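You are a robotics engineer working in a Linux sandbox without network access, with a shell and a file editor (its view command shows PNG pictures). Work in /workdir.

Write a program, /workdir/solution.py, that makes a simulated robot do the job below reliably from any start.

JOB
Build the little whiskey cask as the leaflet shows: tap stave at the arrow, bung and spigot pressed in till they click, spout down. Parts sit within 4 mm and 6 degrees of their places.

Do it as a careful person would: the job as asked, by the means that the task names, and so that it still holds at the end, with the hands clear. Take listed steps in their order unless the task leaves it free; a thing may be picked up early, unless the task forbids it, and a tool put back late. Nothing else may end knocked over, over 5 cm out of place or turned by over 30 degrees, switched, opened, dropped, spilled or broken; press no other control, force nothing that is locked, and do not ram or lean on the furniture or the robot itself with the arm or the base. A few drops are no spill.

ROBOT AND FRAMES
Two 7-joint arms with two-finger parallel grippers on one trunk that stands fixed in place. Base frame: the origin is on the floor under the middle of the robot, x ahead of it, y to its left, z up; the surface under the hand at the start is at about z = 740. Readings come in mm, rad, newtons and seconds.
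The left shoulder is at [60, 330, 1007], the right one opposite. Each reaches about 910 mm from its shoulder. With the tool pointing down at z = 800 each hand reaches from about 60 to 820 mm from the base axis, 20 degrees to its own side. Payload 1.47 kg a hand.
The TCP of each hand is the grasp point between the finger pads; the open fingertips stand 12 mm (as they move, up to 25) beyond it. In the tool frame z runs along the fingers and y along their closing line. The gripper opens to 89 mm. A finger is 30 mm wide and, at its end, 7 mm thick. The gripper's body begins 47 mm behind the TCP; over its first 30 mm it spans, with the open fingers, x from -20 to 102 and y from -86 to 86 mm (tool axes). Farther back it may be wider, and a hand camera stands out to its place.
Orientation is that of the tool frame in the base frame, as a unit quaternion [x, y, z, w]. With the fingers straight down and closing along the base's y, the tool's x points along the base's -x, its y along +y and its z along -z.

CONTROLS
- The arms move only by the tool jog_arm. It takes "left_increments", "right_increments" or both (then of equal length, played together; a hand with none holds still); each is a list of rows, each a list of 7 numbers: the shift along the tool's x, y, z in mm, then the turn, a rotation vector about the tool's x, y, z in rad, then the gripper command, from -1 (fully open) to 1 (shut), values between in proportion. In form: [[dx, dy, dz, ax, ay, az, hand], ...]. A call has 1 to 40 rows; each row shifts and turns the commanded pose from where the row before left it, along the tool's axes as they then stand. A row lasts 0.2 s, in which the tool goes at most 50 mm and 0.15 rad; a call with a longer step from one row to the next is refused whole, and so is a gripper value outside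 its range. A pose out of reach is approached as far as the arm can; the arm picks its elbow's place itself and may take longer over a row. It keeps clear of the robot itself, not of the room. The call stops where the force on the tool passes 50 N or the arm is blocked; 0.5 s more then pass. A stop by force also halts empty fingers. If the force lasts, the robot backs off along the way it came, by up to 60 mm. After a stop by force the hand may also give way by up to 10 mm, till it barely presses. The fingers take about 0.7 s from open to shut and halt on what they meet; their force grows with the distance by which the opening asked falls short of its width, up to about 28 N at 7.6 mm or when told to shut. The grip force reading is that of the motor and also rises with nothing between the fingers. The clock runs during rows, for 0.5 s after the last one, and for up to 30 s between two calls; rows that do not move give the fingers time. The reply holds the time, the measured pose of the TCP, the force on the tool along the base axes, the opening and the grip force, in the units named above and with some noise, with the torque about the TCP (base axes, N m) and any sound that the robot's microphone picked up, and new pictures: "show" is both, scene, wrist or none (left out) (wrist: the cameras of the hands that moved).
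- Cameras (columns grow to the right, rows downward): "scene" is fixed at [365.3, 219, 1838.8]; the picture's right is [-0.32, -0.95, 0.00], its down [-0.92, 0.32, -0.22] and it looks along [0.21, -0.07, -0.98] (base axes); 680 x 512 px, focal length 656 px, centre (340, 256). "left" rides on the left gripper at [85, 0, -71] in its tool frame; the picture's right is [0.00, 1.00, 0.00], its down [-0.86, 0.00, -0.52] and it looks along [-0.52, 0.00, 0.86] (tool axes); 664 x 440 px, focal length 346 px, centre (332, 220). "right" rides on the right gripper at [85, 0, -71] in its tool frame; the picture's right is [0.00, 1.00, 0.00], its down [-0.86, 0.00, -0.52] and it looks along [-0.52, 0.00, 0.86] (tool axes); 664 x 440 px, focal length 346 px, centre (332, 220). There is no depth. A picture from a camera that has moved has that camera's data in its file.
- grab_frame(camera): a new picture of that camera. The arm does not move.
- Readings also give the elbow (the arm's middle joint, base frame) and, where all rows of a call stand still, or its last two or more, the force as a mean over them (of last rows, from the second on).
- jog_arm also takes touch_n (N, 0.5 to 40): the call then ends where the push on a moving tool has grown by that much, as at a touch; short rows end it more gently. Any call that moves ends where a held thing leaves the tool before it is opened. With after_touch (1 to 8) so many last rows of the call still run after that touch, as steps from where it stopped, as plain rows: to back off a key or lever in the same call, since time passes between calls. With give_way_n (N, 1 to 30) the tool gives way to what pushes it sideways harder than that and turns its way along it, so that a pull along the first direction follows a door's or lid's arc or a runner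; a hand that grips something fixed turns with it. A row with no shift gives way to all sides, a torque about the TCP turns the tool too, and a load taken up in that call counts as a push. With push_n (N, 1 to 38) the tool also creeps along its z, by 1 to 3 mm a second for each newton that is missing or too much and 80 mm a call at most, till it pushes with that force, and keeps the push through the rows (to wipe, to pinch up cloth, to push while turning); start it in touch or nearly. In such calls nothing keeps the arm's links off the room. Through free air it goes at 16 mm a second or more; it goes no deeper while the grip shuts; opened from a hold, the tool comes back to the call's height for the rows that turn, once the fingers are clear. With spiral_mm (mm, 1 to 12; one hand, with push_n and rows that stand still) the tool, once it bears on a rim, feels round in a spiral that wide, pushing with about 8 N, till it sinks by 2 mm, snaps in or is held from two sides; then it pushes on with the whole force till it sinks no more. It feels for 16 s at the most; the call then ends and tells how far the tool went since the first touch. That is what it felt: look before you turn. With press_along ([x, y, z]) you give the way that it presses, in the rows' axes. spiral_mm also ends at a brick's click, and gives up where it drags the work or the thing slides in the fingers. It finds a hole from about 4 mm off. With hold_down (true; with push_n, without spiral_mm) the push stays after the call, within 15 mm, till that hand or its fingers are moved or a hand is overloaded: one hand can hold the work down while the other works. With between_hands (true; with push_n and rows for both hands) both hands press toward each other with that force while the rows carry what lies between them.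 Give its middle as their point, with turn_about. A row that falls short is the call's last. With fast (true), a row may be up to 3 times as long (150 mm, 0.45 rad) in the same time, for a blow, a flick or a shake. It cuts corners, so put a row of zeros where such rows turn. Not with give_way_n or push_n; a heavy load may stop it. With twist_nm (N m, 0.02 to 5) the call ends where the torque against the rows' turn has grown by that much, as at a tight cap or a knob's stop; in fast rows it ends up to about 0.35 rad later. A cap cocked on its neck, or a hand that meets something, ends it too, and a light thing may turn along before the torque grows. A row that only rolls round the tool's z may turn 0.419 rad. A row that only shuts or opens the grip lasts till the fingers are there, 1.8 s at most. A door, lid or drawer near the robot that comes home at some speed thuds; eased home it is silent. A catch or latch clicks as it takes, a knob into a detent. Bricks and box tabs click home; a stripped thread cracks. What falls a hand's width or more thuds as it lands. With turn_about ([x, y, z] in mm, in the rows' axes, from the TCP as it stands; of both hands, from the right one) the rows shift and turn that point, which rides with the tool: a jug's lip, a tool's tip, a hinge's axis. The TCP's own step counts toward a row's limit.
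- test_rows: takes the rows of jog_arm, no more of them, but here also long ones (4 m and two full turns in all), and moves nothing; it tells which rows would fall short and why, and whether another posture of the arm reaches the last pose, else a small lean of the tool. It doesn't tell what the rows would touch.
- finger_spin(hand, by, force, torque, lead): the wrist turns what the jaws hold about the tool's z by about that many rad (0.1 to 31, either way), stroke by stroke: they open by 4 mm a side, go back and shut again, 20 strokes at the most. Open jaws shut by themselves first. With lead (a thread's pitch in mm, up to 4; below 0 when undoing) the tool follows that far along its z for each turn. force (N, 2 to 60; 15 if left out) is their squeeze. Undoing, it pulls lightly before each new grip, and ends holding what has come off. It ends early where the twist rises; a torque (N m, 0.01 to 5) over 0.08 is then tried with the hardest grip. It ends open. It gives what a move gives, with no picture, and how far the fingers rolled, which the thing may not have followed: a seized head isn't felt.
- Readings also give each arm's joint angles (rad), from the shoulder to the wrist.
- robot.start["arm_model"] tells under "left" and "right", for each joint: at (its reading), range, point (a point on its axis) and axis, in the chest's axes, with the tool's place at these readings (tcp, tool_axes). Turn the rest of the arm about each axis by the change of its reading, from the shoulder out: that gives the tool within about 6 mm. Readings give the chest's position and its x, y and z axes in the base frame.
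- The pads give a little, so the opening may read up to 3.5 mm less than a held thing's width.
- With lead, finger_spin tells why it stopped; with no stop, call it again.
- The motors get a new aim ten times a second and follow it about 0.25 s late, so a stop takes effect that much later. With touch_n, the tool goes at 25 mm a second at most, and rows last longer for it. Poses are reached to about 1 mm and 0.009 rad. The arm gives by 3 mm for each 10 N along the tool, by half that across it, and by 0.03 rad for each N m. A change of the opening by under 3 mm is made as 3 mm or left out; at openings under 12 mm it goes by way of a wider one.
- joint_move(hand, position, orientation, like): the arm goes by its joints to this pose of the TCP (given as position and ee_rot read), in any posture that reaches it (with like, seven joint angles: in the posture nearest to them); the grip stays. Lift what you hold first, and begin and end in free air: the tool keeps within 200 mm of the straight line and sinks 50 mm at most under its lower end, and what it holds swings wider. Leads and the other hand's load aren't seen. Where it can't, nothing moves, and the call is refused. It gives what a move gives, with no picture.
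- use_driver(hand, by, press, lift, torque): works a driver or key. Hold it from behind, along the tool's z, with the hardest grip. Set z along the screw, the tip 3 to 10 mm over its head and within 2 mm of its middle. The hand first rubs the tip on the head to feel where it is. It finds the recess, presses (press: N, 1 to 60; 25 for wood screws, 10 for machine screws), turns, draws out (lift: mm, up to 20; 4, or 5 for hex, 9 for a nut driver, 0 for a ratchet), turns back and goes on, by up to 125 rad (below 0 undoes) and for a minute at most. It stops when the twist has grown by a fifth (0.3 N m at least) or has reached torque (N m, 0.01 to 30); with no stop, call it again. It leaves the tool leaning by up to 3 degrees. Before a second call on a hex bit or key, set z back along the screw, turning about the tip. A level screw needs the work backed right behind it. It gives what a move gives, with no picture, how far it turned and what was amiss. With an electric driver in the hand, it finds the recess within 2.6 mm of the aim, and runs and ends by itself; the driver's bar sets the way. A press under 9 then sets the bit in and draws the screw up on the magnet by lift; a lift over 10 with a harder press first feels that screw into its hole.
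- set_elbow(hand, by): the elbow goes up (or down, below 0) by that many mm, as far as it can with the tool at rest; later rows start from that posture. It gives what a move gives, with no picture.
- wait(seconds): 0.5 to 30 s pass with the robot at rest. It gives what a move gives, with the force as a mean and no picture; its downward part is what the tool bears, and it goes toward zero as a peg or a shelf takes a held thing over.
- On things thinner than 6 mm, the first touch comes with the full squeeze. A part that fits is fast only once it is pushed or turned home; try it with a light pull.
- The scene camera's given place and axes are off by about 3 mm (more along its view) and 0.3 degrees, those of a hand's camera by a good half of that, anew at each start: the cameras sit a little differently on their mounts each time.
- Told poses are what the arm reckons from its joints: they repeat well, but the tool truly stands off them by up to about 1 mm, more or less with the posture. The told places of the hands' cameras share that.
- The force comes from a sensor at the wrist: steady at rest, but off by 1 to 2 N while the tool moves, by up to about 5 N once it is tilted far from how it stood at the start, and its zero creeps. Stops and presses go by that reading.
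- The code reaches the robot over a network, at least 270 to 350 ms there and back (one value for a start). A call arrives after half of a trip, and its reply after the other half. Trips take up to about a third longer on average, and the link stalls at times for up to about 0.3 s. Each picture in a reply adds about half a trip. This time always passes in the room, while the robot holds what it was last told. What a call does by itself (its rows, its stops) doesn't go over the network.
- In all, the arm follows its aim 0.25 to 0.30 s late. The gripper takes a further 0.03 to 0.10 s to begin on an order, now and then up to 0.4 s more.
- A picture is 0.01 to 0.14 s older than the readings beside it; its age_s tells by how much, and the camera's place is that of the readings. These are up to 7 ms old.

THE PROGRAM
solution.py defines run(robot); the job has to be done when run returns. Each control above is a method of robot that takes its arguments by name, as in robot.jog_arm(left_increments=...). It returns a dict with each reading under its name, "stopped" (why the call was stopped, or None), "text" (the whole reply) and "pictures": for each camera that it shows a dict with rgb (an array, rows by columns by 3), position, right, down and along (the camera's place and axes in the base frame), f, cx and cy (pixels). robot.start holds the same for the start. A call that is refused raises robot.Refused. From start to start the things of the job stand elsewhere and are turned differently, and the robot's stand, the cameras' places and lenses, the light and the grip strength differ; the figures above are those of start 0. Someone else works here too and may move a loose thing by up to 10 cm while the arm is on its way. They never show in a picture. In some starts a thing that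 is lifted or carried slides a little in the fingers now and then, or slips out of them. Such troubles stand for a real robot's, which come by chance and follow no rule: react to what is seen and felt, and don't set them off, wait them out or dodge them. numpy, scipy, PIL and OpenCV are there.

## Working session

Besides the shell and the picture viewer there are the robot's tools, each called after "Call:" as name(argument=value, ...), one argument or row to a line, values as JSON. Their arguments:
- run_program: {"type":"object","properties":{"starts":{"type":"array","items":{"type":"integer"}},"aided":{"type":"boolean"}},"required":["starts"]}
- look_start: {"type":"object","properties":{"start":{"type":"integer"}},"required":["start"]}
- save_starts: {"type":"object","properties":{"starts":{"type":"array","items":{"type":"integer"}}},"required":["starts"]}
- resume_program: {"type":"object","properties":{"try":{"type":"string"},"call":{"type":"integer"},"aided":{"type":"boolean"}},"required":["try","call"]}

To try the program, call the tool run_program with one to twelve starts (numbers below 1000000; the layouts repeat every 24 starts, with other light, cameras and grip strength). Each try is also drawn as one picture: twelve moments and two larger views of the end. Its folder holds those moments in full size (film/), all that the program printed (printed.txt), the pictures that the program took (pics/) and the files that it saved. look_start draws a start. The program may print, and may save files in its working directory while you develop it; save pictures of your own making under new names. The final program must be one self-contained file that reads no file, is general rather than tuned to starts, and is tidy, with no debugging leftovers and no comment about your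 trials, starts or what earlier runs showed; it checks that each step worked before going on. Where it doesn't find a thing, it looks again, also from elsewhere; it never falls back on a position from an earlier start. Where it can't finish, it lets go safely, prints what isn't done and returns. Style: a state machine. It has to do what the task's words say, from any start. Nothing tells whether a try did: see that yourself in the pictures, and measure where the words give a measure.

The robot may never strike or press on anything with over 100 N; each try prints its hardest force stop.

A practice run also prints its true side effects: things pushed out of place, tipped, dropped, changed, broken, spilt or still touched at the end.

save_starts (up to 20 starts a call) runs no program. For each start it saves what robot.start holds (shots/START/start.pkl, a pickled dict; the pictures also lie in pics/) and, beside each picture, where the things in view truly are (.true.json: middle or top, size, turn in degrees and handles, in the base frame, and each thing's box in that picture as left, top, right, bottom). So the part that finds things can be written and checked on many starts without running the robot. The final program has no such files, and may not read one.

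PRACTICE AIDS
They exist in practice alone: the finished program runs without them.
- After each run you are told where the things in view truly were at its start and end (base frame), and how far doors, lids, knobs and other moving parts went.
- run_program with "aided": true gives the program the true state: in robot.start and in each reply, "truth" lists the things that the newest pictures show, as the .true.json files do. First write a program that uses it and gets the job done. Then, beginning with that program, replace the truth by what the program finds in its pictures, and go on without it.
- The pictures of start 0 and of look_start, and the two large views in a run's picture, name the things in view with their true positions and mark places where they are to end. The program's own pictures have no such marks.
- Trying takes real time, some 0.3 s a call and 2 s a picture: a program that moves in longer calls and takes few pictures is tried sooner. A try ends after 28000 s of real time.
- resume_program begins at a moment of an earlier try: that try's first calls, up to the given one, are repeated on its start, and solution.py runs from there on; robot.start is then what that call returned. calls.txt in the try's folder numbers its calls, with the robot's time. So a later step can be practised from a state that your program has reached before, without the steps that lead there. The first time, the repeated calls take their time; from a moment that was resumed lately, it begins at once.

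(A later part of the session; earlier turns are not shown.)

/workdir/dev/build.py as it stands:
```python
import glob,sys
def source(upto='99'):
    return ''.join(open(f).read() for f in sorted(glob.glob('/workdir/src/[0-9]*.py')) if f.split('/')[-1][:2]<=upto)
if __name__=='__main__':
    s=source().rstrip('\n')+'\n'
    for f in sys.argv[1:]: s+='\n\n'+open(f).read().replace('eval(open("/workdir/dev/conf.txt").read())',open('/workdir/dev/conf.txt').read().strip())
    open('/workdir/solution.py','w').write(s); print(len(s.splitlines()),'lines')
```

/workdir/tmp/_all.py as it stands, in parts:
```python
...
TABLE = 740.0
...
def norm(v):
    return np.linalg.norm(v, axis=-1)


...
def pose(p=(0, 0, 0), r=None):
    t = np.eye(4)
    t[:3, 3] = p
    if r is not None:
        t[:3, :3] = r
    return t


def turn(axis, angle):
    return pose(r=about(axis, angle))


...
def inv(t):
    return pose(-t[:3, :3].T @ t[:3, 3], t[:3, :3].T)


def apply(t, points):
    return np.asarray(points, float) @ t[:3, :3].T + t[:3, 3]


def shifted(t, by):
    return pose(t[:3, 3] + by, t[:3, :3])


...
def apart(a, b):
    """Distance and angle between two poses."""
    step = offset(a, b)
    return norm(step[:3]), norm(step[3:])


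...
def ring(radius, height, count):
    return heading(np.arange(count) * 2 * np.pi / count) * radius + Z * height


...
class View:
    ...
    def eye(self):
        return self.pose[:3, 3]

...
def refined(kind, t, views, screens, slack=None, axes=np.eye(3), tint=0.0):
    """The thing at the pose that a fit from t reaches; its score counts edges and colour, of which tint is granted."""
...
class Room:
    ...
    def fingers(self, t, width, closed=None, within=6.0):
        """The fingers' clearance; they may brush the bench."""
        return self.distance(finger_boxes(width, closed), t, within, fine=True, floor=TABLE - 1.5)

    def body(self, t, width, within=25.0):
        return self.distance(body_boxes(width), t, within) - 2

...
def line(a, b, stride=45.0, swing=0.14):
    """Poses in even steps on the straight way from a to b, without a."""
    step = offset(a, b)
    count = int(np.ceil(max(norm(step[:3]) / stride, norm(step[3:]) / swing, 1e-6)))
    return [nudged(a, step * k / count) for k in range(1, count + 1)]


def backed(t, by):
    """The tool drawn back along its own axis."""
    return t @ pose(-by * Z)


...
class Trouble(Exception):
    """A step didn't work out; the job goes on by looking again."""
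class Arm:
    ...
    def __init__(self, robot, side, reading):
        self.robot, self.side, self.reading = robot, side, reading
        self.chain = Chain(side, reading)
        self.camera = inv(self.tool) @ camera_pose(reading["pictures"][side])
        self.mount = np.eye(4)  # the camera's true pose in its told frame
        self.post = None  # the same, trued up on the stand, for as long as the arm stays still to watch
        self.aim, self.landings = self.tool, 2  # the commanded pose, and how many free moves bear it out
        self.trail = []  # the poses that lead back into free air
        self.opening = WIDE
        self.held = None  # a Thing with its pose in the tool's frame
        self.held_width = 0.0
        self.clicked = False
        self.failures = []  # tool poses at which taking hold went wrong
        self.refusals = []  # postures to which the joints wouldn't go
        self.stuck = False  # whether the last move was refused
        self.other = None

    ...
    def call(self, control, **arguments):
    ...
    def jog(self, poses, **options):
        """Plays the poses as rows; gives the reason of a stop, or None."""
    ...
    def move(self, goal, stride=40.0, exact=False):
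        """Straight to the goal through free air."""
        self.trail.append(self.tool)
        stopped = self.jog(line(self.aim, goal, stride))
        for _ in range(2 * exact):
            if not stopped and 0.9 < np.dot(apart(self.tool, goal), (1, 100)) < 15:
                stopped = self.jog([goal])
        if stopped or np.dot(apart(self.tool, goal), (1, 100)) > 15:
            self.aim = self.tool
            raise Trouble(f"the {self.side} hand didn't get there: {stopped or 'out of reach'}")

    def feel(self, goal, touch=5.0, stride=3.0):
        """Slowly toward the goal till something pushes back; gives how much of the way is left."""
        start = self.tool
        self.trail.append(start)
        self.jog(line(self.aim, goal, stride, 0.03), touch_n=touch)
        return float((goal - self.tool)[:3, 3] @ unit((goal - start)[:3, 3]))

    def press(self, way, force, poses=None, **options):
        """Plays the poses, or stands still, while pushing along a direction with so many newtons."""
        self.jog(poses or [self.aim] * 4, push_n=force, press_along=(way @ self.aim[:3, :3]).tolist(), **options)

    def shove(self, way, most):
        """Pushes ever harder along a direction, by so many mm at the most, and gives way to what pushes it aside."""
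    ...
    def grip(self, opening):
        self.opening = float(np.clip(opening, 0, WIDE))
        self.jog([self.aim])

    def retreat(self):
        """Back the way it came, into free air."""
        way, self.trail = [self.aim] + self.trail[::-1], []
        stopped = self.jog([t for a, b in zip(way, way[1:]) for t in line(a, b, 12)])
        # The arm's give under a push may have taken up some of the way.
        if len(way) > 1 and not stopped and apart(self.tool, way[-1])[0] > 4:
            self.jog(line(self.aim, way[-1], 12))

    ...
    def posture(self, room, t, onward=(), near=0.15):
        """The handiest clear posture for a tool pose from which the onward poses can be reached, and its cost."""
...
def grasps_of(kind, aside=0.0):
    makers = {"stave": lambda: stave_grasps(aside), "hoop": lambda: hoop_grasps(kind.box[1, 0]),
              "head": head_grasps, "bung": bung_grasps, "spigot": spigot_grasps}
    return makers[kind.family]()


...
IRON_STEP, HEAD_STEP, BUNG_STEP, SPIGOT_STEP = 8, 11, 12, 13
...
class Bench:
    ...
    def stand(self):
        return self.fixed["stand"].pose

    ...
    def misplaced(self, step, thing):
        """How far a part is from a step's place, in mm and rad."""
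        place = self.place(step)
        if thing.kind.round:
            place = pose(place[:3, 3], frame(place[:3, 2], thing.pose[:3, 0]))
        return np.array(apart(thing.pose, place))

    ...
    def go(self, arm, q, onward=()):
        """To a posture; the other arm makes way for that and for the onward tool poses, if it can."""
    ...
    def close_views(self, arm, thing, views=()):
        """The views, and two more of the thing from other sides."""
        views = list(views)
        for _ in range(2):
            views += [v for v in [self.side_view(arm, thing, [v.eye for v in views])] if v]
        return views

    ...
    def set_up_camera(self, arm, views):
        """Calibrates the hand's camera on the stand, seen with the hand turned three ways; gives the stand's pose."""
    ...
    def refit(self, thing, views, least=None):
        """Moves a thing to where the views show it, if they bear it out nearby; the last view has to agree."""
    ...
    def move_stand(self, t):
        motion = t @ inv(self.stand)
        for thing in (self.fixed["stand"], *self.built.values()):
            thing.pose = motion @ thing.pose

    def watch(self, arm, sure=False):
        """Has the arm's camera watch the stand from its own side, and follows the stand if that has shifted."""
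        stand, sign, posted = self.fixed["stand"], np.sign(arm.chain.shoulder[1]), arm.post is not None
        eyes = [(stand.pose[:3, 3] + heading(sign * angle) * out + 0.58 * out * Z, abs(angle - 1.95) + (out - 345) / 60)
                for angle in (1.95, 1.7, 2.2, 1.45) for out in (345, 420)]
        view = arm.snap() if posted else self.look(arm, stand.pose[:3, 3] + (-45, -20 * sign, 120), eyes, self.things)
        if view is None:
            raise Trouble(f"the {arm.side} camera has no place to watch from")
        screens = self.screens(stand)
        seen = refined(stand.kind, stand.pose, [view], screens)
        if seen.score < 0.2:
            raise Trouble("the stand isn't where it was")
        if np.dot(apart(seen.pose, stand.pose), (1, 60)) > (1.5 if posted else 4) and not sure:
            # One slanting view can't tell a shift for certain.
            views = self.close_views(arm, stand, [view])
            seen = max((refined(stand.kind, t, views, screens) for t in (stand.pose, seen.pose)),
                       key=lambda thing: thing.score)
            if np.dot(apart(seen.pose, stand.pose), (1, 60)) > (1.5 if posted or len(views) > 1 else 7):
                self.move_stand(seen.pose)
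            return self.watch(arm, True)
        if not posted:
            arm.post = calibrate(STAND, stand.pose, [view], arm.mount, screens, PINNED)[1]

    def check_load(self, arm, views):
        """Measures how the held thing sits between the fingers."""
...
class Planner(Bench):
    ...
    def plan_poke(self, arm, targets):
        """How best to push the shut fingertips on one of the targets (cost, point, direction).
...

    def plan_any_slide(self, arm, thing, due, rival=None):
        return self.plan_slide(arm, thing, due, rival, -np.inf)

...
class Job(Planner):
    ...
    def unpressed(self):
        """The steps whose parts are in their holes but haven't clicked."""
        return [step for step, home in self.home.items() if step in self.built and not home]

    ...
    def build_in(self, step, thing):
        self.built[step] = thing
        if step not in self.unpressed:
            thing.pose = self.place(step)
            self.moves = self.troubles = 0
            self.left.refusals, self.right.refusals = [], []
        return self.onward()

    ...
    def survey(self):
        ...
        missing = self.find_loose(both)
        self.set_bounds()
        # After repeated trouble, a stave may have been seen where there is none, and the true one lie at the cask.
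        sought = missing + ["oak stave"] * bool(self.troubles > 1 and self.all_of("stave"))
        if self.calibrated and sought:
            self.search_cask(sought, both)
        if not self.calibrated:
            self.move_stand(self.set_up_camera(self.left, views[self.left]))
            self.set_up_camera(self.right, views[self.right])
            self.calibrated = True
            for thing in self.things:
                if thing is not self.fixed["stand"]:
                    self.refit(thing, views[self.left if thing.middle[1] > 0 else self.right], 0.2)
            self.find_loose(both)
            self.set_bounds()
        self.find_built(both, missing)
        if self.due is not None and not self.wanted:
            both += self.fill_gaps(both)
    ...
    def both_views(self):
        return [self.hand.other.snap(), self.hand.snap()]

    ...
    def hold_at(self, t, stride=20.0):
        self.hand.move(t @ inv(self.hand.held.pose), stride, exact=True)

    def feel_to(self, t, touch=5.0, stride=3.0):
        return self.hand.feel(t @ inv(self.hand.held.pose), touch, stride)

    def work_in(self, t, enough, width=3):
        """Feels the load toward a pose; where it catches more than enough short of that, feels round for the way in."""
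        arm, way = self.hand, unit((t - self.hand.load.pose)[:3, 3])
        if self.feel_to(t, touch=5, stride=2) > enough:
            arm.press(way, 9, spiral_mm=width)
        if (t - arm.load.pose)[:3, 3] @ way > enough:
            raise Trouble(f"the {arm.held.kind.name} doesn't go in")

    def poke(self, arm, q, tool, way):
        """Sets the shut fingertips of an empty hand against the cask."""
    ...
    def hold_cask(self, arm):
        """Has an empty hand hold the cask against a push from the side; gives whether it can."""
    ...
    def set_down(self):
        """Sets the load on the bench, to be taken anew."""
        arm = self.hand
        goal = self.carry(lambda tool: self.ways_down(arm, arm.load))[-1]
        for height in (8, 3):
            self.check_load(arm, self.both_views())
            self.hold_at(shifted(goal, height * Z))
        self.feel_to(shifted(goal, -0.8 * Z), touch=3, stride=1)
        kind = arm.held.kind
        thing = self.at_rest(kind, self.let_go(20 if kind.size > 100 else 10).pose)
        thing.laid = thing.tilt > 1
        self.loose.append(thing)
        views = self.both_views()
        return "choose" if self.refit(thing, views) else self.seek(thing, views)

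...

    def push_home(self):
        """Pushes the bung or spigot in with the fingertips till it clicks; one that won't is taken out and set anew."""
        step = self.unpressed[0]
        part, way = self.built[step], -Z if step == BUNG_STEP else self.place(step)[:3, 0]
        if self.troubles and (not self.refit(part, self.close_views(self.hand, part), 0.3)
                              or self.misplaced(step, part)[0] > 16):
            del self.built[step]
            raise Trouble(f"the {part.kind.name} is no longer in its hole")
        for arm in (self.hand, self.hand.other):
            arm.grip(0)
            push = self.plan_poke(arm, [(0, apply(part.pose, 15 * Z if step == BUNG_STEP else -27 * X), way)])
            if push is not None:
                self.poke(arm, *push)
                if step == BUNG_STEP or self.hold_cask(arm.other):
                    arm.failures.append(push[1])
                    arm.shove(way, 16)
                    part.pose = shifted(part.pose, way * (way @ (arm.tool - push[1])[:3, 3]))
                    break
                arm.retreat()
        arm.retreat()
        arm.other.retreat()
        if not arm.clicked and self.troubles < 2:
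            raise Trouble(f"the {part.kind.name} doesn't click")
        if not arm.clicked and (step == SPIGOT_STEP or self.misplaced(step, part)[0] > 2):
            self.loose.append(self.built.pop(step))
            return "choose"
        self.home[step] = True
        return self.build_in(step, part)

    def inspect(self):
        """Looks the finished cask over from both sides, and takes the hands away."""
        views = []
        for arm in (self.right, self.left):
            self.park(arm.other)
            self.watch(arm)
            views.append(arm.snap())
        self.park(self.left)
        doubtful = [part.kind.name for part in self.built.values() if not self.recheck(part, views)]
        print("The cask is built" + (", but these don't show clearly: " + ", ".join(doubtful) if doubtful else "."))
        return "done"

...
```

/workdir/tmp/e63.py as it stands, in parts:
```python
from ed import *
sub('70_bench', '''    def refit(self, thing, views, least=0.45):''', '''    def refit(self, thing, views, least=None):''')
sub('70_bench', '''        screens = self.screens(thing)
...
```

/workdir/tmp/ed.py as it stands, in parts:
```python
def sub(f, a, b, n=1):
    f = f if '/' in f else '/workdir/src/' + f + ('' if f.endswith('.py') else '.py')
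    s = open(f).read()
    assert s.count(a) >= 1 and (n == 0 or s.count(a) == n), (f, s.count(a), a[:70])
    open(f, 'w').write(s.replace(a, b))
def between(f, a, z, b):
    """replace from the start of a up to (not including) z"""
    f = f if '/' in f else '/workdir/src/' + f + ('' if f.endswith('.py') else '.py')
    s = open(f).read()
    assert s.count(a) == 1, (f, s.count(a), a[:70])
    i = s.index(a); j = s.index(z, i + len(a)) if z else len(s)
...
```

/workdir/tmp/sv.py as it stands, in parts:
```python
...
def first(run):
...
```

```bash
cd /workdir; cat src/10_shapes.py; sed -n 1,150p src/30_find.py
```

```text
# ---------------------------------------------------------------- shapes of the parts

class Shape:
    """A surface of stacked outlines, with sample points on the edges that can show in a picture."""

    def __init__(self, *solids, spacing=5.0):
        edges, quads = [], []
        for rings in solids:
            rings = np.asarray(rings, float)
            caps = np.broadcast_to(rings[[0, -1]].mean(1, keepdims=True), rings[[0, -1]].shape)
            hollow = np.allclose(rings[0], rings[-1])
            full = np.concatenate([rings[-2:-1], rings] if hollow else [caps[:1], rings, caps[1:]])
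            ahead = np.roll(full, -1, axis=1)
            quad = np.stack([full[:-1], ahead[:-1], ahead[1:], full[1:]], axis=2)
            normal = unit(np.cross(quad[:, :, 2] - quad[:, :, 0], quad[:, :, 3] - quad[:, :, 1]))
            middle = quad.mean(2)
            quads.append(quad[int(hollow):].reshape(-1, 4, 3))
            for i, j in np.ndindex(len(full) - 2, full.shape[1]):
                edges.append((full[i + 1, j], ahead[i + 1, j], normal[i, j], normal[i + 1, j], middle[i + 1, j]))
                if hollow or i < len(full) - 3:
                    edges.append((full[i + 1, j], full[i + 2, j], normal[i + 1, j - 1], normal[i + 1, j],
                                  middle[i + 1, j]))
        a, b, n1, n2, beside = np.array(edges).transpose(1, 0, 2)
        bent = np.sum(n1 * n2, axis=1) < 0.9999
        count = np.maximum(1, np.round(norm(b - a) / spacing)).astype(int) * bent
        k = np.repeat(np.arange(len(a)), count)
        share = np.concatenate([(np.arange(n) + 0.5) / max(n, 1) for n in count])
        self.points = a[k] + (b - a)[k] * share[:, None]
        self.tangents = unit(b - a)[k]
        self.weights = np.minimum(1, norm(b - a)[k] / count[k] / spacing)
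        self.normals = np.stack([n1[k], n2[k]])
        self.sharp = np.sum(n1 * n2, axis=1)[k] < 0.75
        self.convex = np.sum((beside - a) * n1, axis=1)[k] < 0
        self.quads = np.concatenate(quads)
        self.corners = np.unique(self.quads.reshape(-1, 3).round(2), axis=0)

    def placed(self, t):
        return apply(t, self.quads)


def block(x, y, z):
    return [[(x[0], y[0], h), (x[1], y[0], h), (x[1], y[1], h), (x[0], y[1], h)] for h in z]


def rounded(x, y, z, r):
    """A block with edges of radius r."""
    quarter = np.linspace(0, np.pi / 2, 4)
    around = heading((quarter + np.arange(4)[:, None] * np.pi / 2).ravel())
    core = np.repeat([(x[1] - r, y[1] - r, 0), (x[0] + r, y[1] - r, 0), (x[0] + r, y[0] + r, 0),
                      (x[1] - r, y[0] + r, 0)], 4, 0)
    slopes = np.maximum(quarter, 0.15)
    levels = [(np.sin(a), z[0] + r - r * np.cos(a)) for a in slopes]
    levels += [(np.sin(a), z[1] - r + r * np.cos(a)) for a in slopes[::-1]]
    return np.array([core + around * r * out + Z * height for out, height in levels])


def lathe(profile, sides=32):
    """A round solid from (radius, height) pairs; a profile that closes on itself makes a ring."""
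    around = heading((np.arange(sides) + 0.5) * 2 * np.pi / sides)
    return np.array([around * radius + Z * height for radius, height in profile])


def stave_rings():
    """A stave about its middle: x across it, y out of the cask, z from its foot to its top."""
    profile = [(0, 11.7), (17.4, 12.1), (50.4, 17), (69.3, 17.2), (69.3, 14.8), (89.8, 14.2), (89.8, 11.9),
               (111, 11.2), (111, 9.4), (125, 8.4)]
    arc = heading(np.pi / 2 + np.linspace(-1, 1, 5) * np.pi / 8)
    inner = [(-17.4, APOTHEM, 0), (17.4, APOTHEM, 0)]
    return np.array([np.r_[inner, arc * (APOTHEM + thick)] + (0, -APOTHEM - 8.5, z - 62.5) for z, thick in profile])


def socket(x, y):
    return np.array(block((x - 11, x + 11), (y - 26, y + 26), (6, 21))
                    + block((x - 7.3, x + 7.3), (y - 22.3, y + 22.3), (21, 6)))


def hoop_rings(radius, sides=40):
    return lathe([(radius, 0), (radius, 12.6), (radius - 2.5, 12.6), (radius - 2.5, 0), (radius, 0)], sides)


def ring(radius, height, count):
    return heading(np.arange(count) * 2 * np.pi / count) * radius + Z * height


APOTHEM = 42.0
GROOVE_FLOOR = 24.0
BOSS = pose((0, 11.5, -19.3), frame(Y, Z))  # the face of the tap stave's boss, z pointing out of it
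BOSS_RINGS = apply(BOSS, lathe([(11, -5), (11, 0), (6.8, 0), (4.9, -2)], 16))
BARE_BOSS = Shape(BOSS_RINGS, spacing=2)
STAVE = Shape(stave_rings(), spacing=4)
TAP_STAVE = Shape(stave_rings(), BOSS_RINGS, spacing=4)

# The stand about the middle of its ring, x toward the arrow.
STAND = Shape(block((-69, 94), (-69, 69), (0, 11)),
              lathe([(59.7, 11), (59.7, 41.4), (57.3, 41.4), (55.3, 39.4), (55.3, GROOVE_FLOOR)], 40),
              lathe([(45.9, GROOVE_FLOOR), (45.9, 41.6)], 8))
SOCKETS = [(x, y) for x in (-80, 0, 80) for y in (-72, 0, 72) if (x, y) != (80, -72)]
RACK = Shape(block((-100, 100), (-106, 106), (0, 6)), *(socket(x, y) for x, y in SOCKETS), spacing=7)
HOLDER = Shape(block((-29.5, 29.5), (-49.5, 49.5), (0, 5)),
               lathe([(13.9, 5), (13.9, 22), (8.5, 22), (8.5, 5)], 20) - 28 * Y,
               block((-21, 7.5), (15.5, 19.3), (5, 27)), block((-21, 7.5), (30.4, 34.2), (5, 27)), spacing=4)
HEAD = Shape(lathe([(40, 0), (41, 8), (52.4, 8), (52.4, 14), (15.9, 14), (15.9, 28.3), (8.6, 28.3),
                    (7.8, 26.5), (7.8, 0), (40, 0)]),
             spacing=4)
# The bung about its shoulder, cap up; the spigot about the root of its shank, which points along x.
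BUNG = Shape(lathe([(5.9, -14), (7.6, -10), (7.6, 0), (11.7, 0), (11.7, 13.2), (9, 15)], 16), spacing=2.5)
SPIGOT = Shape(rounded((-27, 0), (-7.8, 7.8), (-7.6, 7.6), 2), rounded((-26.3, -4.5), (-3, 3), (14, 21.5), 2),
               apply(turn(1, np.pi / 2), lathe([(4.4, 0), (4.4, 15.5), (3.2, 17.4)], 12)),
               lathe([(2.5, 7.6), (2.5, 14)], 10) - 15.4 * X,
               lathe([(4.3, -23), (4.3, -7.6)], 10) - 21.4 * X, spacing=2.5)
LEAFLET = Shape([block((-96, -95), (-210, 210), [4])[0], block((54, 55), (-210, 210), [262])[0]], spacing=10)
# The ends of the open fingers in the tool's frame: a pad and a plate on each side.
FINGERS = Shape(*(block((-half, half), span, (-27, tip - 1)) + block((1 - half, half - 1), span, [tip])
                  for half, inner, outer, tip in ((14.5, 44.35, 46.55, 11.15), (15.5, 46.55, 51.7, 11.7))
                  for span in ((inner, outer), (-outer, -inner))), spacing=2.5)


# ---------------------------------------------------------------- finding things

ANY = (-9, 9)
OAK = [((0.055, 0.5), (-0.08, 9)), ((0.015, 0.1), (-0.17, 0), (0.7, 9), ANY, (0.07, 9))]  # plain, and under glare
PALE_OAK = [((0.035, 0.25), (-0.1, 0.25))]
GREY = [((-9, -0.06), (-9, -0.15), (-9, 1.6))]
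UMBER = [((-0.11, 0.14), (-9, -0.07), (-9, 1.6))]
PAPER = [((-9, -0.04), (-9, -0.1), (0.6, 9))]
IRON = [((-9, 0.08), (-9, 0.15), ANY, (-9, 0.8))]
COPPER = [((0.15, 9), (0.03, 9))]
BRASS = [((-0.1, 0.3), (0.22, 9))]
BOSS_BRASS = [((-0.1, 0.3), (0.4, 9))]
LABEL = [((-0.2, 0.3), (0.12, 9))]
WALNUT = [((0.04, 0.45), (-9, 0.12), ANY, ANY, (0.12, 9))]
QUARTERS = [turn(2, k * np.pi / 2) for k in range(4)]


class Kind:
    """What a thing looks like: its shape, a rough outline for searching, and points of its core with their colour.

    rests are the poses in which it stands on the bench; a loose thing may also lie any other way.
    """

    def __init__(self, name, shape, rough, colour, core, rests=(SAME,), flips=(SAME,), loose=True, cell=4.0):
        self.name, self.shape, self.rough, self.colour = name, shape, rough, colour
        self.core, self.rests, self.flips = np.array(core, np.float32), np.array(rests), flips
        self.loose, self.cell = loose, cell
        self.family = name.split()[-1]
        self.round = self.family in ("hoop", "head", "bung")
        self.slack = FREE if loose else FLAT
        self.box = np.array([shape.corners.min(0), shape.corners.max(0)])
        self.size = norm(self.box[1] - self.box[0])

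    def skin(self):
        """Points all over the surface, closely enough spaced to keep a finger clear of it."""
        return surface_points(self.shape.quads, 2.0 if self.size < 400 else 7.0)

    def dots(self):
        """Fewer of them, enough for the gripper's body and the arm."""
        return thinned(self.skin, 6.0)

    def tree(self):
        return cKDTree(self.skin)


class Thing:
    """A thing of a kind at a pose, with the share of its edges that the pictures bore out."""

    def __init__(self, kind, t, score=0.0):
        self.kind, self.pose, self.score = kind, t, score
        self.laid = False  # whether the robot has laid it down where it is
        self.plain = False  # whether a stave is known not to be the tap stave

    @property
    def middle(self):
        return apply(self.pose, self.kind.box.mean(0))

    @property
    def quads(self):
        return self.kind.shape.placed(self.pose)

    @property
    def core(self):
        return apply(self.pose, self.kind.core)

    @property
    def skin(self):
        return apply(self.pose, self.kind.skin)

    @property
    def dots(self):
        return apply(self.pose, self.kind.dots)

    @property
    def tilt(self):
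        return np.arccos(np.clip(self.pose[2, 2], -1, 1))


def surface_points(quads, spacing):
    points = []
    for a, b, c, d in quads:
        u, v = grid(*(np.linspace(0, 1, int(length / spacing) + 2)
                      for length in (max(norm(b - a), norm(c - d)), max(norm(d - a), norm(c - b))))).T[..., None]
        points.append((a + (b - a) * u) * (1 - v) + (d + (c - d) * u) * v)
    return thinned(np.concatenate(points), spacing / 2)


def thinned(points, cell):
    return points[np.unique(np.floor(points / cell).astype(np.int64) @ (1, 4099, 4099 ** 2), return_index=True)[1]]


def quads_of(things):
    return np.concatenate([np.zeros((0, 4, 3))] + [thing.quads for thing in things])


def hoop_kind(name, radius, colour):
    return Kind(name, Shape(hoop_rings(radius), spacing=7), Shape(hoop_rings(radius, 16), spacing=25), colour,
                ring(radius - 1.2, 6.3, 12), cell=3.0)


def stave_kind(name, shape):
    return Kind(name, shape, Shape(block((-20.5, 20.5), (-7.5, 3.5), (-62.5, 62.5)), spacing=18), OAK,
                grid((-13, 13), [-2], (-54, 54, 0, -27, 27)),
                rests=[pose(8.5 * Z, about(0, np.pi / 2)), pose(6 * Z, about(0, -np.pi / 2)), pose(65 * Z)],
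                flips=(SAME, turn(1, np.pi), pose(-4 * Y) @ turn(2, np.pi), pose(-4 * Y) @ turn(0, np.pi)))


KINDS = {kind.name: kind for kind in (
    Kind("stand", STAND, Shape(block((-69, 94), (-69, 69), (10, 11)), lathe([(45.9, 41), (45.9, 41.6)], 8), spacing=16),
         GREY, np.r_[grid((-60, 60, 84), (-58, 58), [11]), ring(55, 38, 6)], flips=QUARTERS, loose=False, cell=6.0),
    Kind("rack", RACK, Shape(block((-100, 100), (-106, 106), (5, 6)),
                             *(block((x - 11, x + 11), (y - 26, y + 26), (20, 21)) for x, y in SOCKETS), spacing=30),
         UMBER, grid((-88, 88, -40, 40), (-94, 94, -30, 30), [6]), flips=QUARTERS, loose=False, cell=6.0),
    Kind("holder", HOLDER,
         Shape(block((-29.5, 29.5), (-49.5, 49.5), (4, 5)), lathe([(8.5, 21), (8.5, 22)], 8) - 28 * Y, spacing=10),
         UMBER, grid((-23, 23), (-43, 43, 0), [5]), flips=(SAME, turn(2, np.pi)), loose=False),
    Kind("leaflet", LEAFLET, LEAFLET, PAPER,
         [(-96 + 0.581 * (z - 4), y, z) for z in (9, 70, 130) for y in (-204, 204, 0)],
         flips=[pose(by * Y) for by in range(-108, 109, 9)], loose=False, cell=6.0),
    stave_kind("oak stave", STAVE),
    stave_kind("tap stave", TAP_STAVE),
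    hoop_kind("iron hoop", 60.5, IRON),
    hoop_kind("copper hoop", 57.8, COPPER),
    hoop_kind("brass hoop", 55.2, BRASS),
    Kind("head", HEAD,
         Shape(lathe([(52.4, 9), (52.4, 14), (15.9, 14), (15.9, 28.3), (8, 28.3), (8, 25)], 12), spacing=27), PALE_OAK,
         np.r_[ring(43, 11, 8), ring(13, 12, 3)], rests=[SAME, pose(28.3 * Z, about(0, np.pi))],
         flips=(SAME, pose(22 * Z) @ turn(0, np.pi))),
    Kind("bung", BUNG, Shape(lathe([(7.4, -13.5), (7.4, 0), (11.7, 0), (11.7, 14)], 8), spacing=7), WALNUT,
         np.r_[ring(8, 4, 3), ring(-8, 10, 3)],
         rests=[pose(11.7 * Z, about(0, np.pi / 2)), pose(15 * Z, about(0, np.pi)), pose(22 * Z)],
         flips=(SAME, turn(0, np.pi), pose(14 * Z) @ turn(0, np.pi)), cell=2.5),
    Kind("spigot", SPIGOT, Shape(block((-27, 0), (-7.3, 7.3), (-7.2, 7.2)), block((0, 17), (-3.6, 3.6), (-3.6, 3.6)),
                                 block((-26, -5), (-2.7, 2.7), (14, 21)), spacing=7), BRASS,
         [(-22, 0, 0), (12, 0, 0), (-5, 4, -2), (-5, -4, -2), (-20, 4, -2), (-20, -4, -2)],
         rests=[pose(35 * Z), pose(7.8 * Z, about(0, np.pi / 2)), pose(7.8 * Z, about(0, -np.pi / 2))],
         flips=[turn(0, k * np.pi / 2) for k in range(4)], cell=2.5),
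)}


class Hull:
    """The cells of a box that have the kind's colour in all views in which no known stave hides them."""

    def __init__(self, kind, views, low, high, known=(), crowded=False):
        self.low, self.cell, self.crowded = np.asarray(low, np.float32), kind.cell, crowded
        self.count = np.ceil((np.asarray(high) - low) / self.cell).astype(int) + 1
        self.values, layers = np.zeros(self.count, np.float32), [self.layers(kind, v, known) for v in views]
```

```bash
cd /workdir; cat tmp/ed.py; grep -n "def fingers" -A22 src/40_arm.py; grep -n "def body" -A10 src/40_arm.py; grep -n "^def refined" -A22 src/30_find.py; cat dev/debug.py | head -120
```

```text
def sub(f, a, b, n=1):
    f = f if '/' in f else '/workdir/src/' + f + ('' if f.endswith('.py') else '.py')
    s = open(f).read()
    assert s.count(a) >= 1 and (n == 0 or s.count(a) == n), (f, s.count(a), a[:70])
    open(f, 'w').write(s.replace(a, b))
def between(f, a, z, b):
    """replace from the start of a up to (not including) z"""
    f = f if '/' in f else '/workdir/src/' + f + ('' if f.endswith('.py') else '.py')
    s = open(f).read()
    assert s.count(a) == 1, (f, s.count(a), a[:70])
    i = s.index(a); j = s.index(z, i + len(a)) if z else len(s)
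    open(f, 'w').write(s[:i] + b + s[j:])
182:    def fingers(self, t, width, closed=None, within=6.0):
183-        """The fingers' clearance; they may brush the bench."""
184-        return self.distance(finger_boxes(width, closed), t, within, fine=True, floor=TABLE - 1.5)
185-
186-    def body(self, t, width, within=25.0):
187-        return self.distance(body_boxes(width), t, within) - 2
188-
189-    def arm(self, chain, q):
190-        centres, radii = chain.balls(q)
191-        least = np.minimum(self.tree.query(centres, distance_upper_bound=130)[0], centres[..., 2] - TABLE)
192-        least = np.minimum(least, (norm(centres[..., None, :] - self.balls[0]) - self.balls[1]).min(-1))
193-        return (least - radii).min(-1)
194-
195-    def load(self, t, held, within=25.0):
196-        return self.distance(held.kind.box[None], t @ held.pose, within) if held else within
197-
198-    def sight(self, eye, target):
199-        """Whether nothing stands in the line of sight, short of the target itself."""
200-        ray = target + unit(eye - target) * np.arange(35, norm(eye - target), 6)[:, None]
201-        return (self.tree.query(ray, distance_upper_bound=8)[0].min() > 7
202-                and (norm(ray[:, None] - self.balls[0]) > self.balls[1]).all())
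203-
204-    def whole(self, chain, q, width, held):
121:def body_boxes(width):
122-    """The same for the fingers' links, the gripper's body and the camera."""
123-    tip, span = fingertip(width), 51.5 + 0.39 * width
124-    links = both_sides([[(-16, 16), (width / 2, (span + width / 2 + 18) / 2), (-90, tip - 52)],
125-                        [(-16, 16), (width / 2, span), (-95, -27 - 0.33 * width)]])
126-    return np.concatenate([links, np.array([[(-26, 26), (-51, 51), (-95, -47)], [(-38, 38), (-51, 51), (-155, -85)],
127-                                            [(-57, -30), (-18, 18), (-119, -79)], [(68, 112), (-17, 17), (-102, -62)],
128-                                            [(30, 85), (-10, 10), (-130, -80)]]).transpose(0, 2, 1)])
129-
130-
131-def box_quads(boxes):
--
186:    def body(self, t, width, within=25.0):
187-        return self.distance(body_boxes(width), t, within) - 2
188-
189-    def arm(self, chain, q):
190-        centres, radii = chain.balls(q)
191-        least = np.minimum(self.tree.query(centres, distance_upper_bound=130)[0], centres[..., 2] - TABLE)
192-        least = np.minimum(least, (norm(centres[..., None, :] - self.balls[0]) - self.balls[1]).min(-1))
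193-        return (least - radii).min(-1)
194-
195-    def load(self, t, held, within=25.0):
196-        return self.distance(held.kind.box[None], t @ held.pose, within) if held else within
302:def refined(kind, t, views, screens, slack=None, axes=np.eye(3), tint=0.0):
303-    """The thing at the pose that a fit from t reaches; its score counts edges and colour, of which tint is granted."""
304-    views = [v for v in views if v.inside(v.project(apply(t, kind.core))).any()]
305-    fitted, share, total = fit(kind.shape, t, views, slack or kind.slack, screens=screens, axes=axes)
306-    thing = Thing(kind, fitted)
307-    height = apply(fitted, kind.shape.corners)[:, 2].min() - TABLE
308-    if height > -5:
309-        colour = colour_share(kind.colour, thing.core, views, screens)
310-        thing.score = share * total / (total + 15) * min(1, tint + 1.15 * colour)
311-        thing.pose = shifted(fitted, -height * Z) if height < 2 and slack is not IN_HAND else fitted
312-    return thing
313-
314-
315-def settled(kind, t, views, screens, tint=0.0):
316-    """The best fit near t, whichever way round; a weak one is tried again from poses around it."""
317-    best = max((refined(kind, t @ flip, views, screens, tint=tint) for flip in kind.flips),
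318-               key=lambda thing: thing.score)
319-    random = np.random.default_rng(0)
320-    for k in range(12 * kind.loose):
321-        if best.score > 0.66:
322-            break
323-        jolt = nudged(SAME, random.normal(size=6) * (1.5, 1.5, 1.5, 0.03, 0.03, 0.2))
324-        thing = refined(kind, best.pose @ kind.flips[k % len(kind.flips)] @ jolt, views, screens, tint=tint)
# ---- development hooks (not part of the final program)
import os, pickle, sys, time, traceback
np.set_printoptions(precision=2, suppress=True, linewidth=200)
LOG = open("log.txt", "w", buffering=1)
DBG = dict(calls=0, n=0, job=None, t0=time.time())
CONF = eval(open("/workdir/dev/conf.txt").read())
import builtins; _print = builtins.print
def log(*a): _print("[%d]" % DBG["calls"], *a, file=LOG)
def deg(step): return (np.array(step) * [1, 1, 1, 57.3, 57.3, 57.3]).round(1)
def overlay(tag, views, things):
    ims = []
    for v in views[-4:]:
        im = cv2.resize((255 * (v.rgb[..., ::-1] / 255.) ** .7).astype(np.uint8), None, fx=2, fy=2, interpolation=cv2.INTER_CUBIC)
        for n, th in enumerate(things):
            k, w = v.shown_edges(th.kind.shape, th.pose)
            for p in (v.project(apply(th.pose, th.kind.shape.points[k])) + .5) * 2 - .5:
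                cv2.circle(im, tuple(np.round(p).astype(int).tolist()), 1, [(0, 255, 0), (255, 0, 255), (255, 255, 0)][n % 3], -1)
        u = np.clip(v.project(things[0].middle) * 2 - 280, 0, v.size * 2 - 560).astype(int)
        ims.append(im[u[1]:u[1] + 560, u[0]:u[0] + 560])
    name = "d%03d_%s.jpg" % (DBG["calls"], tag.replace(" ", "_"))
    cv2.imwrite(name, np.hstack(ims))
def wrap(cls, name):
    def deco(f):
        old = getattr(cls, name)
        setattr(cls, name, lambda self, *a, **k: f(old, self, *a, **k))
    return deco
@wrap(View, "__init__")
def _(old, self, picture, *a, **k):
    old(self, picture, *a, **k); self.rgb = picture["rgb"]
@wrap(Arm, "snap")
def _(old, self):
    DBG["calls"] += 1; v = old(self); v.call = DBG["calls"]
    pickle.dump(dict(lens=(v.f, *(v.centre + 0.5)), told=v.told, pose=v.pose, tool=self.tool, width=self.width, screens=v.screens, side=self.side,
                     held=self.held and (self.held.kind.name, self.held.pose), png=cv2.imencode(".png", v.rgb)[1]), open("v%03d.pkl" % DBG["calls"], "wb"))
    return v
def terr(thing):
    T = [t for t in DBG.get("truth", []) if thing.kind.family in t["name"].split()]
    if not T: return ""
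    t = min(T, key=lambda t: norm(thing.middle - t["centre"]))
    return "ERR %s" % (thing.middle - t["centre"]).round(1)
class Spy:
    def __init__(self, robot): self.r = robot
    def __getattr__(self, n): return getattr(self.r, n)
    def grab_frame(self, **k):
        r = self.r.grab_frame(**k)
        if "truth" in r: DBG["truth"] = r["truth"] + [t for t in DBG.get("new", []) if not any(u["name"] == t["name"] and norm(np.subtract(u["centre"], t["centre"])) < 15 for u in r["truth"])]; DBG["new"] = r["truth"]
        return r
@wrap(Arm, "call")
def _(old, self, control, **k):
    r = old(self, control, **k)
    DBG["calls"] += 1
    extra = ["%s=%s" % (k, r[k]) for k in r if k.startswith(("heard", "the ", "stops so"))]
    log("  ", self.side[0], control[:4], len(k.get(self.side + "_increments", [])), "T" if "touch_n" in k else "", self.tool[:3, 3].round(1), "w", self.width, "F", self.force, "t", r["t"],
        *(["STOP", "touch" if "as much as was asked" in r["stopped"] else r["stopped"].split("): ")[-1][:60]] if r["stopped"] else []), *extra)
    return r
@wrap(Arm, "feel")
def _(old, self, *a, **k):
    left = old(self, *a, **k); log("feel left %.1f" % left); return left
@wrap(Bench, "refit")
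def _(old, self, thing, views, *a, **k):
    before = thing.pose; ok = old(self, thing, views, *a, **k)
    log("refit", thing.kind.name, ok, "%.2f" % thing.score, thing.middle.round(1), "tilt %.1f" % np.degrees(thing.tilt), deg(offset(before, thing.pose)), terr(thing))
    if len(views) < 5: overlay("refit", views, [thing])
    return ok
@wrap(Bench, "check_load")
def _(old, self, arm, views):
    before = arm.held.pose
    try: old(self, arm, views)
    finally:
        log("load %.2f" % arm.held.score, deg(offset(before, arm.held.pose)), terr(arm.load)); overlay("load", views, [arm.load])
@wrap(Bench, "set_up_camera")
def _(old, self, arm, views):
    t = old(self, arm, views); log("camera", arm.side, deg(offset(SAME, arm.mount) * [1, 1, 1, 10, 10, 10]), "told", deg(offset(CAMERA, arm.camera)), "stand", t[:3, 3], np.degrees(bearing(t[:3, 0]))); return t
@wrap(Bench, "find_loose")
def _(old, self, views):
    m = old(self, views); log("missing", m, "strays", len(self.strays))
    for t in self.things: log("  ", t.kind.name, "%.2f" % t.score, t.middle.round(), "tilt %.0f" % np.degrees(t.tilt))
    return m
@wrap(Bench, "recheck")
def _(old, self, thing, views, *a):
    before = thing.pose; ok = old(self, thing, views, *a)
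    if not ok or np.dot(apart(before, thing.pose), (1, 60)) > 1.5:
        log("recheck", thing.kind.name, ok, thing.middle.round(), deg(offset(before, thing.pose)))
        if not ok: overlay("recheck", views, [thing])
    return ok
@wrap(Bench, "move_stand")
def _(old, self, t):
    log("stand moved", deg(offset(self.stand, t))); old(self, t)
@wrap(Job, "sighted")
def _(old, self, shape, t, views, *a, **k):
    m = old(self, shape, t, views, *a, **k); log("sighted", m is not SAME, deg(offset(t, m @ t))); return m
@wrap(Job, "confirm")
def _(old, self, step, thing, *a, **k):
    ok = False
    try: r = old(self, step, thing, *a, **k); ok = True; return r
    finally: log("CONFIRM", step, "ok" if ok else "BAD", terr(Thing(thing.kind, self.place(step))), "stand", terr(self.fixed["stand"]))
def describe(job):
    a, th = job.action, job.thing
    s = "%s %s %s tilt %.0f cost %.1f " % (job.hand.side, th.kind.name, th.middle.round(), np.degrees(th.tilt), a.cost)
    if isinstance(a, Grasp): return s + "final %d width %.1f open %.1f at %s way %s down %.0f" % (a.final, a.width, a.opening, a.pose[:3, 3].round(1), a.pose[:3, 2], np.degrees(np.arccos(-a.poses[0][2, 2])))
    return s + "SLIDE %s %s" % ("push" if a.pushed else "drag", deg(offset(th.pose, a.goal)))
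@wrap(Job, "take")
def _(old, self): log("TAKE", describe(self)); return old(self)
@wrap(Job, "slide")
def _(old, self): log("TAKE", describe(self)); return old(self)
@wrap(Job, "hold_cask")
def _(old, self, arm):
    if CONF.get("poke") and arm.other.held: return False
    ok = old(self, arm); log("hold", arm.side, ok); return ok
@wrap(Job, "poke")
def _(old, self, arm, q, tool, way):
    log("poke", arm.side, tool[:3, 3].round(), "along", tool[:3, 2], "way", way); return old(self, arm, q, tool, way)
@wrap(Job, "seek")
def _(old, self, thing, views):
    log("PRINT seek", thing.kind.name); return old(self, thing, views)
def print(*a): log("PRINT", *a); _print(*a)
KEEP = ("bounds", "side", "strays", "surveys", "calibrated", "moves", "troubles", "home")
def dump(job, state):
    pack = lambda t: (t.kind.name, t.pose, t.score)
    d = {k: getattr(job, k) for k in KEEP}; d["bounds"] = None; d["hand"] = job.hand.side; d["final"] = getattr(job.action, "final", None); d["reading"] = {k: v for k, v in job.left.reading.items() if k not in ("pictures", "truth", "heard")}
```

```bash
cd /workdir/tmp; cat > e90.py <<'E'
from ed import *
# --- spigot: pinch on retries
sub('75_plan', '''    def plan_any_slide(self''', '''    def plan_pinch(self, arm, opening):
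        """How to take hold of the spigot in its hole: the posture 60 mm short of it and the tool's pose; or None."""
        spigot, place = self.built[SPIGOT_STEP], self.place(SPIGOT_STEP)
        upright = place @ pose(X * min(0, apply(inv(place), spigot.pose[:3, 3])[0]))
        room = self.room(arm, [spigot], alone=True)
        for grasp in sorted((grasp for grasp in grasps_of(spigot.kind) if grasp.final), key=lambda grasp: grasp.cost):
            tool = upright @ grasp.pose
            gap = min(room.body(backed(tool, by), opening) for by in (0, 30, 60))
            if gap > 4 and room.fingers(tool, opening, grasp.width) > 2:
                q, _ = arm.posture(room, backed(tool, 60), [tool])
                if q is not None:
                    return q, tool
        return None

    def plan_any_slide(self''')
between('80_job', '    def push_home(self):', '    def inspect(self):', '''    def still_in(self, step):
        """Whether a close look shows the part in its hole; the spigot may have rolled there."""
        part = self.built[step]
        views, screens = self.close_views(self.hand, part), self.screens(part)
        rolls = (0, 0.6, -0.6, 1.2, -1.2) if step == SPIGOT_STEP else (0,)
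        part.pose = max((refined(part.kind, part.pose @ turn(0, roll), views, screens) for roll in rolls),
                        key=lambda thing: thing.score).pose
        return self.refit(part, views, 0.3) and self.misplaced(step, part)[0] < 16

    def poke_part(self, arm, step, way):
        """Sets the shut fingertips on the bung's or spigot's end; gives whether the hand can get there."""
        arm.grip(0)
        end = apply(self.built[step].pose, 15 * Z if step == BUNG_STEP else -27 * X)
        push = self.plan_poke(arm, [(0, end, way)])
        if push is not None:
            self.poke(arm, *push)
        return push is not None

    def pinch_spigot(self, arm, opening=54):
        """Shuts the fingers on the spigot in its hole, which rolls it upright; gives whether the hand can get there."""
        hold = self.plan_pinch(arm, opening)
        if hold is not None:
            arm.grip(opening)
            self.go(arm, hold[0], hold[1:])
            arm.move(backed(hold[1], 45), stride=15, exact=True)
            if arm.feel(hold[1], touch=4) > 2.5:
                raise Trouble("the fingers met something on the way to the spigot")
            arm.grip(0)
        return hold is not None

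    def push_home(self):
        """Pushes the bung or spigot in till it clicks; a bung that won't is taken out and set anew."""
        step = self.unpressed[0]
        part, way = self.built[step], -Z if step == BUNG_STEP else self.place(step)[:3, 0]
        if self.troubles and not self.still_in(step):
            del self.built[step]
            raise Trouble(f"the {part.kind.name} is no longer in its hole")
        pinched = step == SPIGOT_STEP and (self.troubles % 2 or self.misplaced(step, part)[1] > 0.25)
        for arm in (self.hand, self.hand.other):
            if self.pinch_spigot(arm) if pinched else self.poke_part(arm, step, way):
                if step == BUNG_STEP or self.hold_cask(arm.other):
                    start = arm.tool
                    arm.failures.append(start)
                    arm.shove(way, 16)
                    part.pose = shifted(part.pose, way * (way @ (arm.tool - start)[:3, 3]))
                    break
                arm.retreat()
        arm.retreat()
        arm.other.retreat()
        if not arm.clicked and (self.troubles < 2 or step == SPIGOT_STEP):
            raise Trouble(f"the {part.kind.name} doesn't click")
        if not arm.clicked and self.misplaced(step, part)[0] > 2:
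            self.loose.append(self.built.pop(step))
            return "choose"
        self.home[step] = True
        return self.build_in(step, part)

''')
sub('50_move', '''        """Back the way it came, into free air."""
''', '''        """Back the way it came, into free air; fingers that are shut on something else than a load let go first."""
        if self.held is None and self.opening < self.width - 6:
            self.grip(self.width + 10)
''')
# --- set_down with touch
sub('80_job', '''            self.check_load(arm, self.both_views())
            self.hold_at(shifted(goal, height * Z))
''', '''            self.check_load(arm, self.both_views())
            if self.feel_to(shifted(goal, height * Z), touch=4, stride=4) > 2:
                self.strays = np.r_[self.strays, goal[:3, 3] * (1, 1, 0) + ring(35, TABLE + 8, 12)]
                raise Trouble(f"something lies where the {arm.held.kind.name} was to be set down")
''')
sub('50_move', '''        self.trail.append(self.tool)
        stopped = self.jog(line(self.aim, goal, stride))
        for _ in range(2 * exact):
            if not stopped and 0.9 < np.dot(apart(self.tool, goal), (1, 100)) < 15:
''', '''        self.trail.append(self.tool)
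        rest = self.force
        stopped = self.jog(line(self.aim, goal, stride))
        for _ in range(2 * exact):
            if not stopped and 0.9 < np.dot(apart(self.tool, goal), (1, 100)) < 15 and norm(self.force - rest) < 6:
''')
# --- the stand as each arm sees it
sub('50_move', '''        self.aim, self.landings = self.tool, 2''', '''        self.bias = np.eye(4)  # the motion from where the stand is taken to be to where this camera sees it
        self.aim, self.landings = self.tool, 2''')
sub('80_job', '''            self.set_up_camera(self.right, views[self.right])
''', '''            self.right.bias = self.set_up_camera(self.right, views[self.right]) @ inv(self.stand)
''')
sub('70_bench', '''            seen = max((refined(stand.kind, t, views, screens) for t in (stand.pose, seen.pose)),
                       key=lambda thing: thing.score)
            if np.dot(apart(seen.pose, stand.pose), (1, 60)) > (1.5 if posted or len(views) > 1 else 7):
                self.move_stand(seen.pose)
''', '''            seen = max((refined(stand.kind, t, views, screens) for t in (stand.pose, seen.pose)),
                       key=lambda thing: thing.score)
            t = inv(arm.bias) @ seen.pose
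            if np.dot(apart(t, stand.pose), (1, 60)) > (1.5 if posted else 3 if len(views) > 1 else 7):
                self.move_stand(t)
''')
sub('80_job', 'arm.press(way, 9, spiral_mm=width)', 'arm.press(way, 9, spiral_mm=width * min(1 + self.troubles / 2, 2))')
E
python3 e90.py; cd ..; sed -n 120,200p dev/debug.py; cat tmp/o1.txt tmp/o2.txt | cut -c1-100 | grep -v "ok 8 bad \[\] strays 0"; wc -l tmp/o1.txt tmp/o2.txt
```

```text
    d = {k: getattr(job, k) for k in KEEP}; d["bounds"] = None; d["hand"] = job.hand.side; d["final"] = getattr(job.action, "final", None); d["reading"] = {k: v for k, v in job.left.reading.items() if k not in ("pictures", "truth", "heard")}
    arms = {a.side: (a.camera, a.mount, a.post, a.aim, a.opening, a.held and pack(a.held), a.held_width) for a in (job.left, job.right)}
    pickle.dump((state, DBG["calls"], d, arms, [pack(t) for t in job.fixed.values()], [pack(t) for t in job.loose], {k: pack(t) for k, t in job.built.items()}), open("state%04d.pkl" % DBG["calls"], "wb"))
def restore(job, name):
    state, DBG["calls"], d, arms, fixed, loose, built = pickle.load(open(name, "rb"))
    un = lambda p: Thing(KINDS[p[0]], p[1], p[2])
    job.left.reading.update(d.pop("reading")); job.hand = getattr(job, d.pop("hand")); job.action = Grasp(SAME, 0, 0, d.pop("final"))
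    if "home" not in d: d["home"] = {12: d.pop("bung_home"), 13: 13 in built}
    job.__dict__.update(d); job.fixed = {p[0]: un(p) for p in fixed}; job.loose = [un(p) for p in loose]; job.built = {k: un(p) for k, p in built.items()}
    job.set_bounds()
    for a in (job.left, job.right):
        a.camera, a.mount, a.post, a.aim, a.opening, held, a.held_width = arms[a.side]; a.held = held and un(held)
    return state
def run(robot):
    start = robot.start
    if start["t"] < 0.1: CONF["resume"] = None
    if isinstance(CONF.get("resume"), list):
        files = ["/workdir/runs/%s/state%04d.pkl" % r for r in CONF["resume"]]
        CONF["resume"] = min(files, key=lambda f: abs(pickle.load(open(f, "rb"))[2]["reading"]["t"] - start["t"]))
        log("RESUME", CONF["resume"], start["t"])
    real = dict(start)
    if CONF.get("resume"):
        robot.start = start = {**pickle.load(open(CONF["resume"], "rb"))[2]["reading"], "pictures": {s: dict(position=np.zeros(3), along=Z, right=X) for s in ("left", "right")}}
    job, state = Job(Spy(robot)), "survey"
    if CONF.get("resume"): state = restore(job, CONF["resume"]); state = CONF.get("state", state)
    steps = 0
    try:
        if CONF.get("exp"):
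            exec(open("/workdir/dev/exp.py").read(), globals()); state = exp(job, robot, real, state) or "done"
        while state != "done" and steps < CONF.get("steps", 9999) and state != CONF.get("until") and len(job.built) < CONF.get("built", 99) and job.troubles < CONF.get("troubles", 99):
            if state not in ("approach", "take", "slide") and job.calibrated: dump(job, state)
            log("STATE", state, "built", len(job.built), "real %.0f" % (time.time() - DBG["t0"]))
            state = job.step(state); steps += 1
        dump(job, state)
    except Exception:
        log(traceback.format_exc()); _print(traceback.format_exc()[-500:])
    log("END", state, "built", len(job.built), "real %.0f" % (time.time() - DBG["t0"]))
    _print("END", state, "built", len(job.built), "calls", DBG["calls"])
034_start508 ok 6 bad [] strays 1644 min 0.56 25s
032_start498 ok 7 bad [] strays 3899 min 0.55 28s
032_start498 ok 7 bad [] strays 4013 min 0.54 31s
 11 tmp/o1.txt
 10 tmp/o2.txt
 21 total
```

```bash
cd /workdir; cat > dev/exp.py <<'E'
def exp(job, robot, real, state):
    job.left.call("wait", seconds=0.5)
    for a in (job.left, job.right):
        a.aim = a.tool; a.opening = a.width; a.trail = []; a.post = None
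    job.troubles = 1
    job.surveys = 1
    return "survey"
E
echo 'dict(exp=1, resume="/workdir/runs/034_start509/state0859.pkl")' > dev/conf.txt; ls runs/034_start509/state08*; python3 dev/build.py dev/debug.py; sed -n 1020,1030p runs/033_start509/calls.txt | tr '\n' ';'
```

```text
runs/034_start509/state0807.pkl
runs/034_start509/state0829.pkl
runs/034_start509/state0840.pkl
runs/034_start509/state0859.pkl
3197 lines
1020 1796.2 s jog_arm;1021 1798.1 s jog_arm;1022 1799.6 s jog_arm;1023 1801.1 s jog_arm;1024 1804.4 s jog_arm;1025 1808.0 s joint_move;1026 1809.7 s jog_arm;1027 1810.1 s grab_frame;1028 1813.0 s jog_arm;1029 1813.4 s grab_frame;1030 1815.6 s jog_arm;
```

Call:
resume_program(
  try="033_start509",
  call=1026,
)

```text
start 509: the program ran to its end; ended at 2748 s after 342 calls; force stops 2, the hardest at 159 N; side effects: cask wide was dropped, not set down; cask middle was dropped, not set down; cask narrow was dropped, not set down; picture: runs/035_start509/film.png
truly, at the start (base frame, mm): cask stand middle [620.0, 65.0, 761.0], turned 2.0 degrees; tap stave middle [578.0, 397.0, 808.0], turned -92.0 degrees; oak stave middle [463.0, 147.0, 748.0], turned -60.0 degrees; oak stave middle [483.0, 223.0, 748.0], turned 129.0 degrees; oak stave middle [727.0, 399.0, 807.0], turned -75.0 degrees; oak stave middle [676.0, 325.0, 769.0], turned 65.0 degrees; oak stave middle [606.0, 304.0, 767.0], turned -142.0 degrees; oak stave middle [754.0, 397.0, 809.0], turned -90.0 degrees; oak stave middle [771.0, 235.0, 764.0], turned -126.0 degrees; iron hoop middle [556.0, -129.0, 746.0], turned -67.0 degrees; copper hoop middle [722.0, -95.0, 746.0], turned -91.0 degrees; brass hoop middle [575.0, -296.0, 746.0], turned -7.0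 degrees; cask head middle [727.0, -233.0, 754.0], turned 169.0 degrees; bung middle [782.0, 74.0, 757.0], turned -173.0 degrees; brass spigot middle [753.0, 111.0, 773.0], turned -78.0 degrees; finial middle [570.0, -405.0, 759.0], turned -90.0 degrees
truly, at the end (base frame, mm): cask stand middle [633.0, 195.0, 761.0], turned -8.0 degrees; tap stave middle [624.0, 155.0, 826.0], turned -11.0 degrees; oak stave middle [564.0, 330.0, 763.0], turned 51.0 degrees; oak stave middle [655.0, 312.0, 769.0], turned -149.0 degrees; oak stave middle [663.0, 164.0, 826.0], turned 33.0 degrees; oak stave middle [672.0, 365.0, 767.0], turned 34.0 degrees; oak stave middle [329.0, 221.0, 748.0], turned -37.0 degrees; oak stave middle [600.0, 274.0, 789.0], turned 32.0 degrees; oak stave middle [775.0, 274.0, 754.0], turned -150.0 degrees; iron hoop middle [618.0, 70.0, 753.0], turned -71.0 degrees; copper hoop middle [622.0, -173.0, 746.0], turned -79.0 degrees; brass hoop middle [507.0, -253.0, 746.0], turned -58.0 degrees; cask head middle [789.0, -305.0, 754.0], turned 170.0 degrees; bung middle [782.0, 74.0, 757.0], turned -173.0 degrees; brass spigot middle [621.0, 22.0, 755.0], turned 1.0 degrees; finial middle [570.0, -405.0, 759.0], turned -90.0 degrees
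push_home: the spigot is no longer in its hole
choose: no spigot can be taken
choose: no spigot can be taken
choose: no spigot can be taken
choose: no spigot can be taken
choose: no spigot can be taken
choose: no spigot can be taken
choose: no spigot can be taken
choose: no spigot can be taken
choose: no spigot can be taken
choose: no spigot can be taken
Not done: spigot
END done built 13 calls 1201
```

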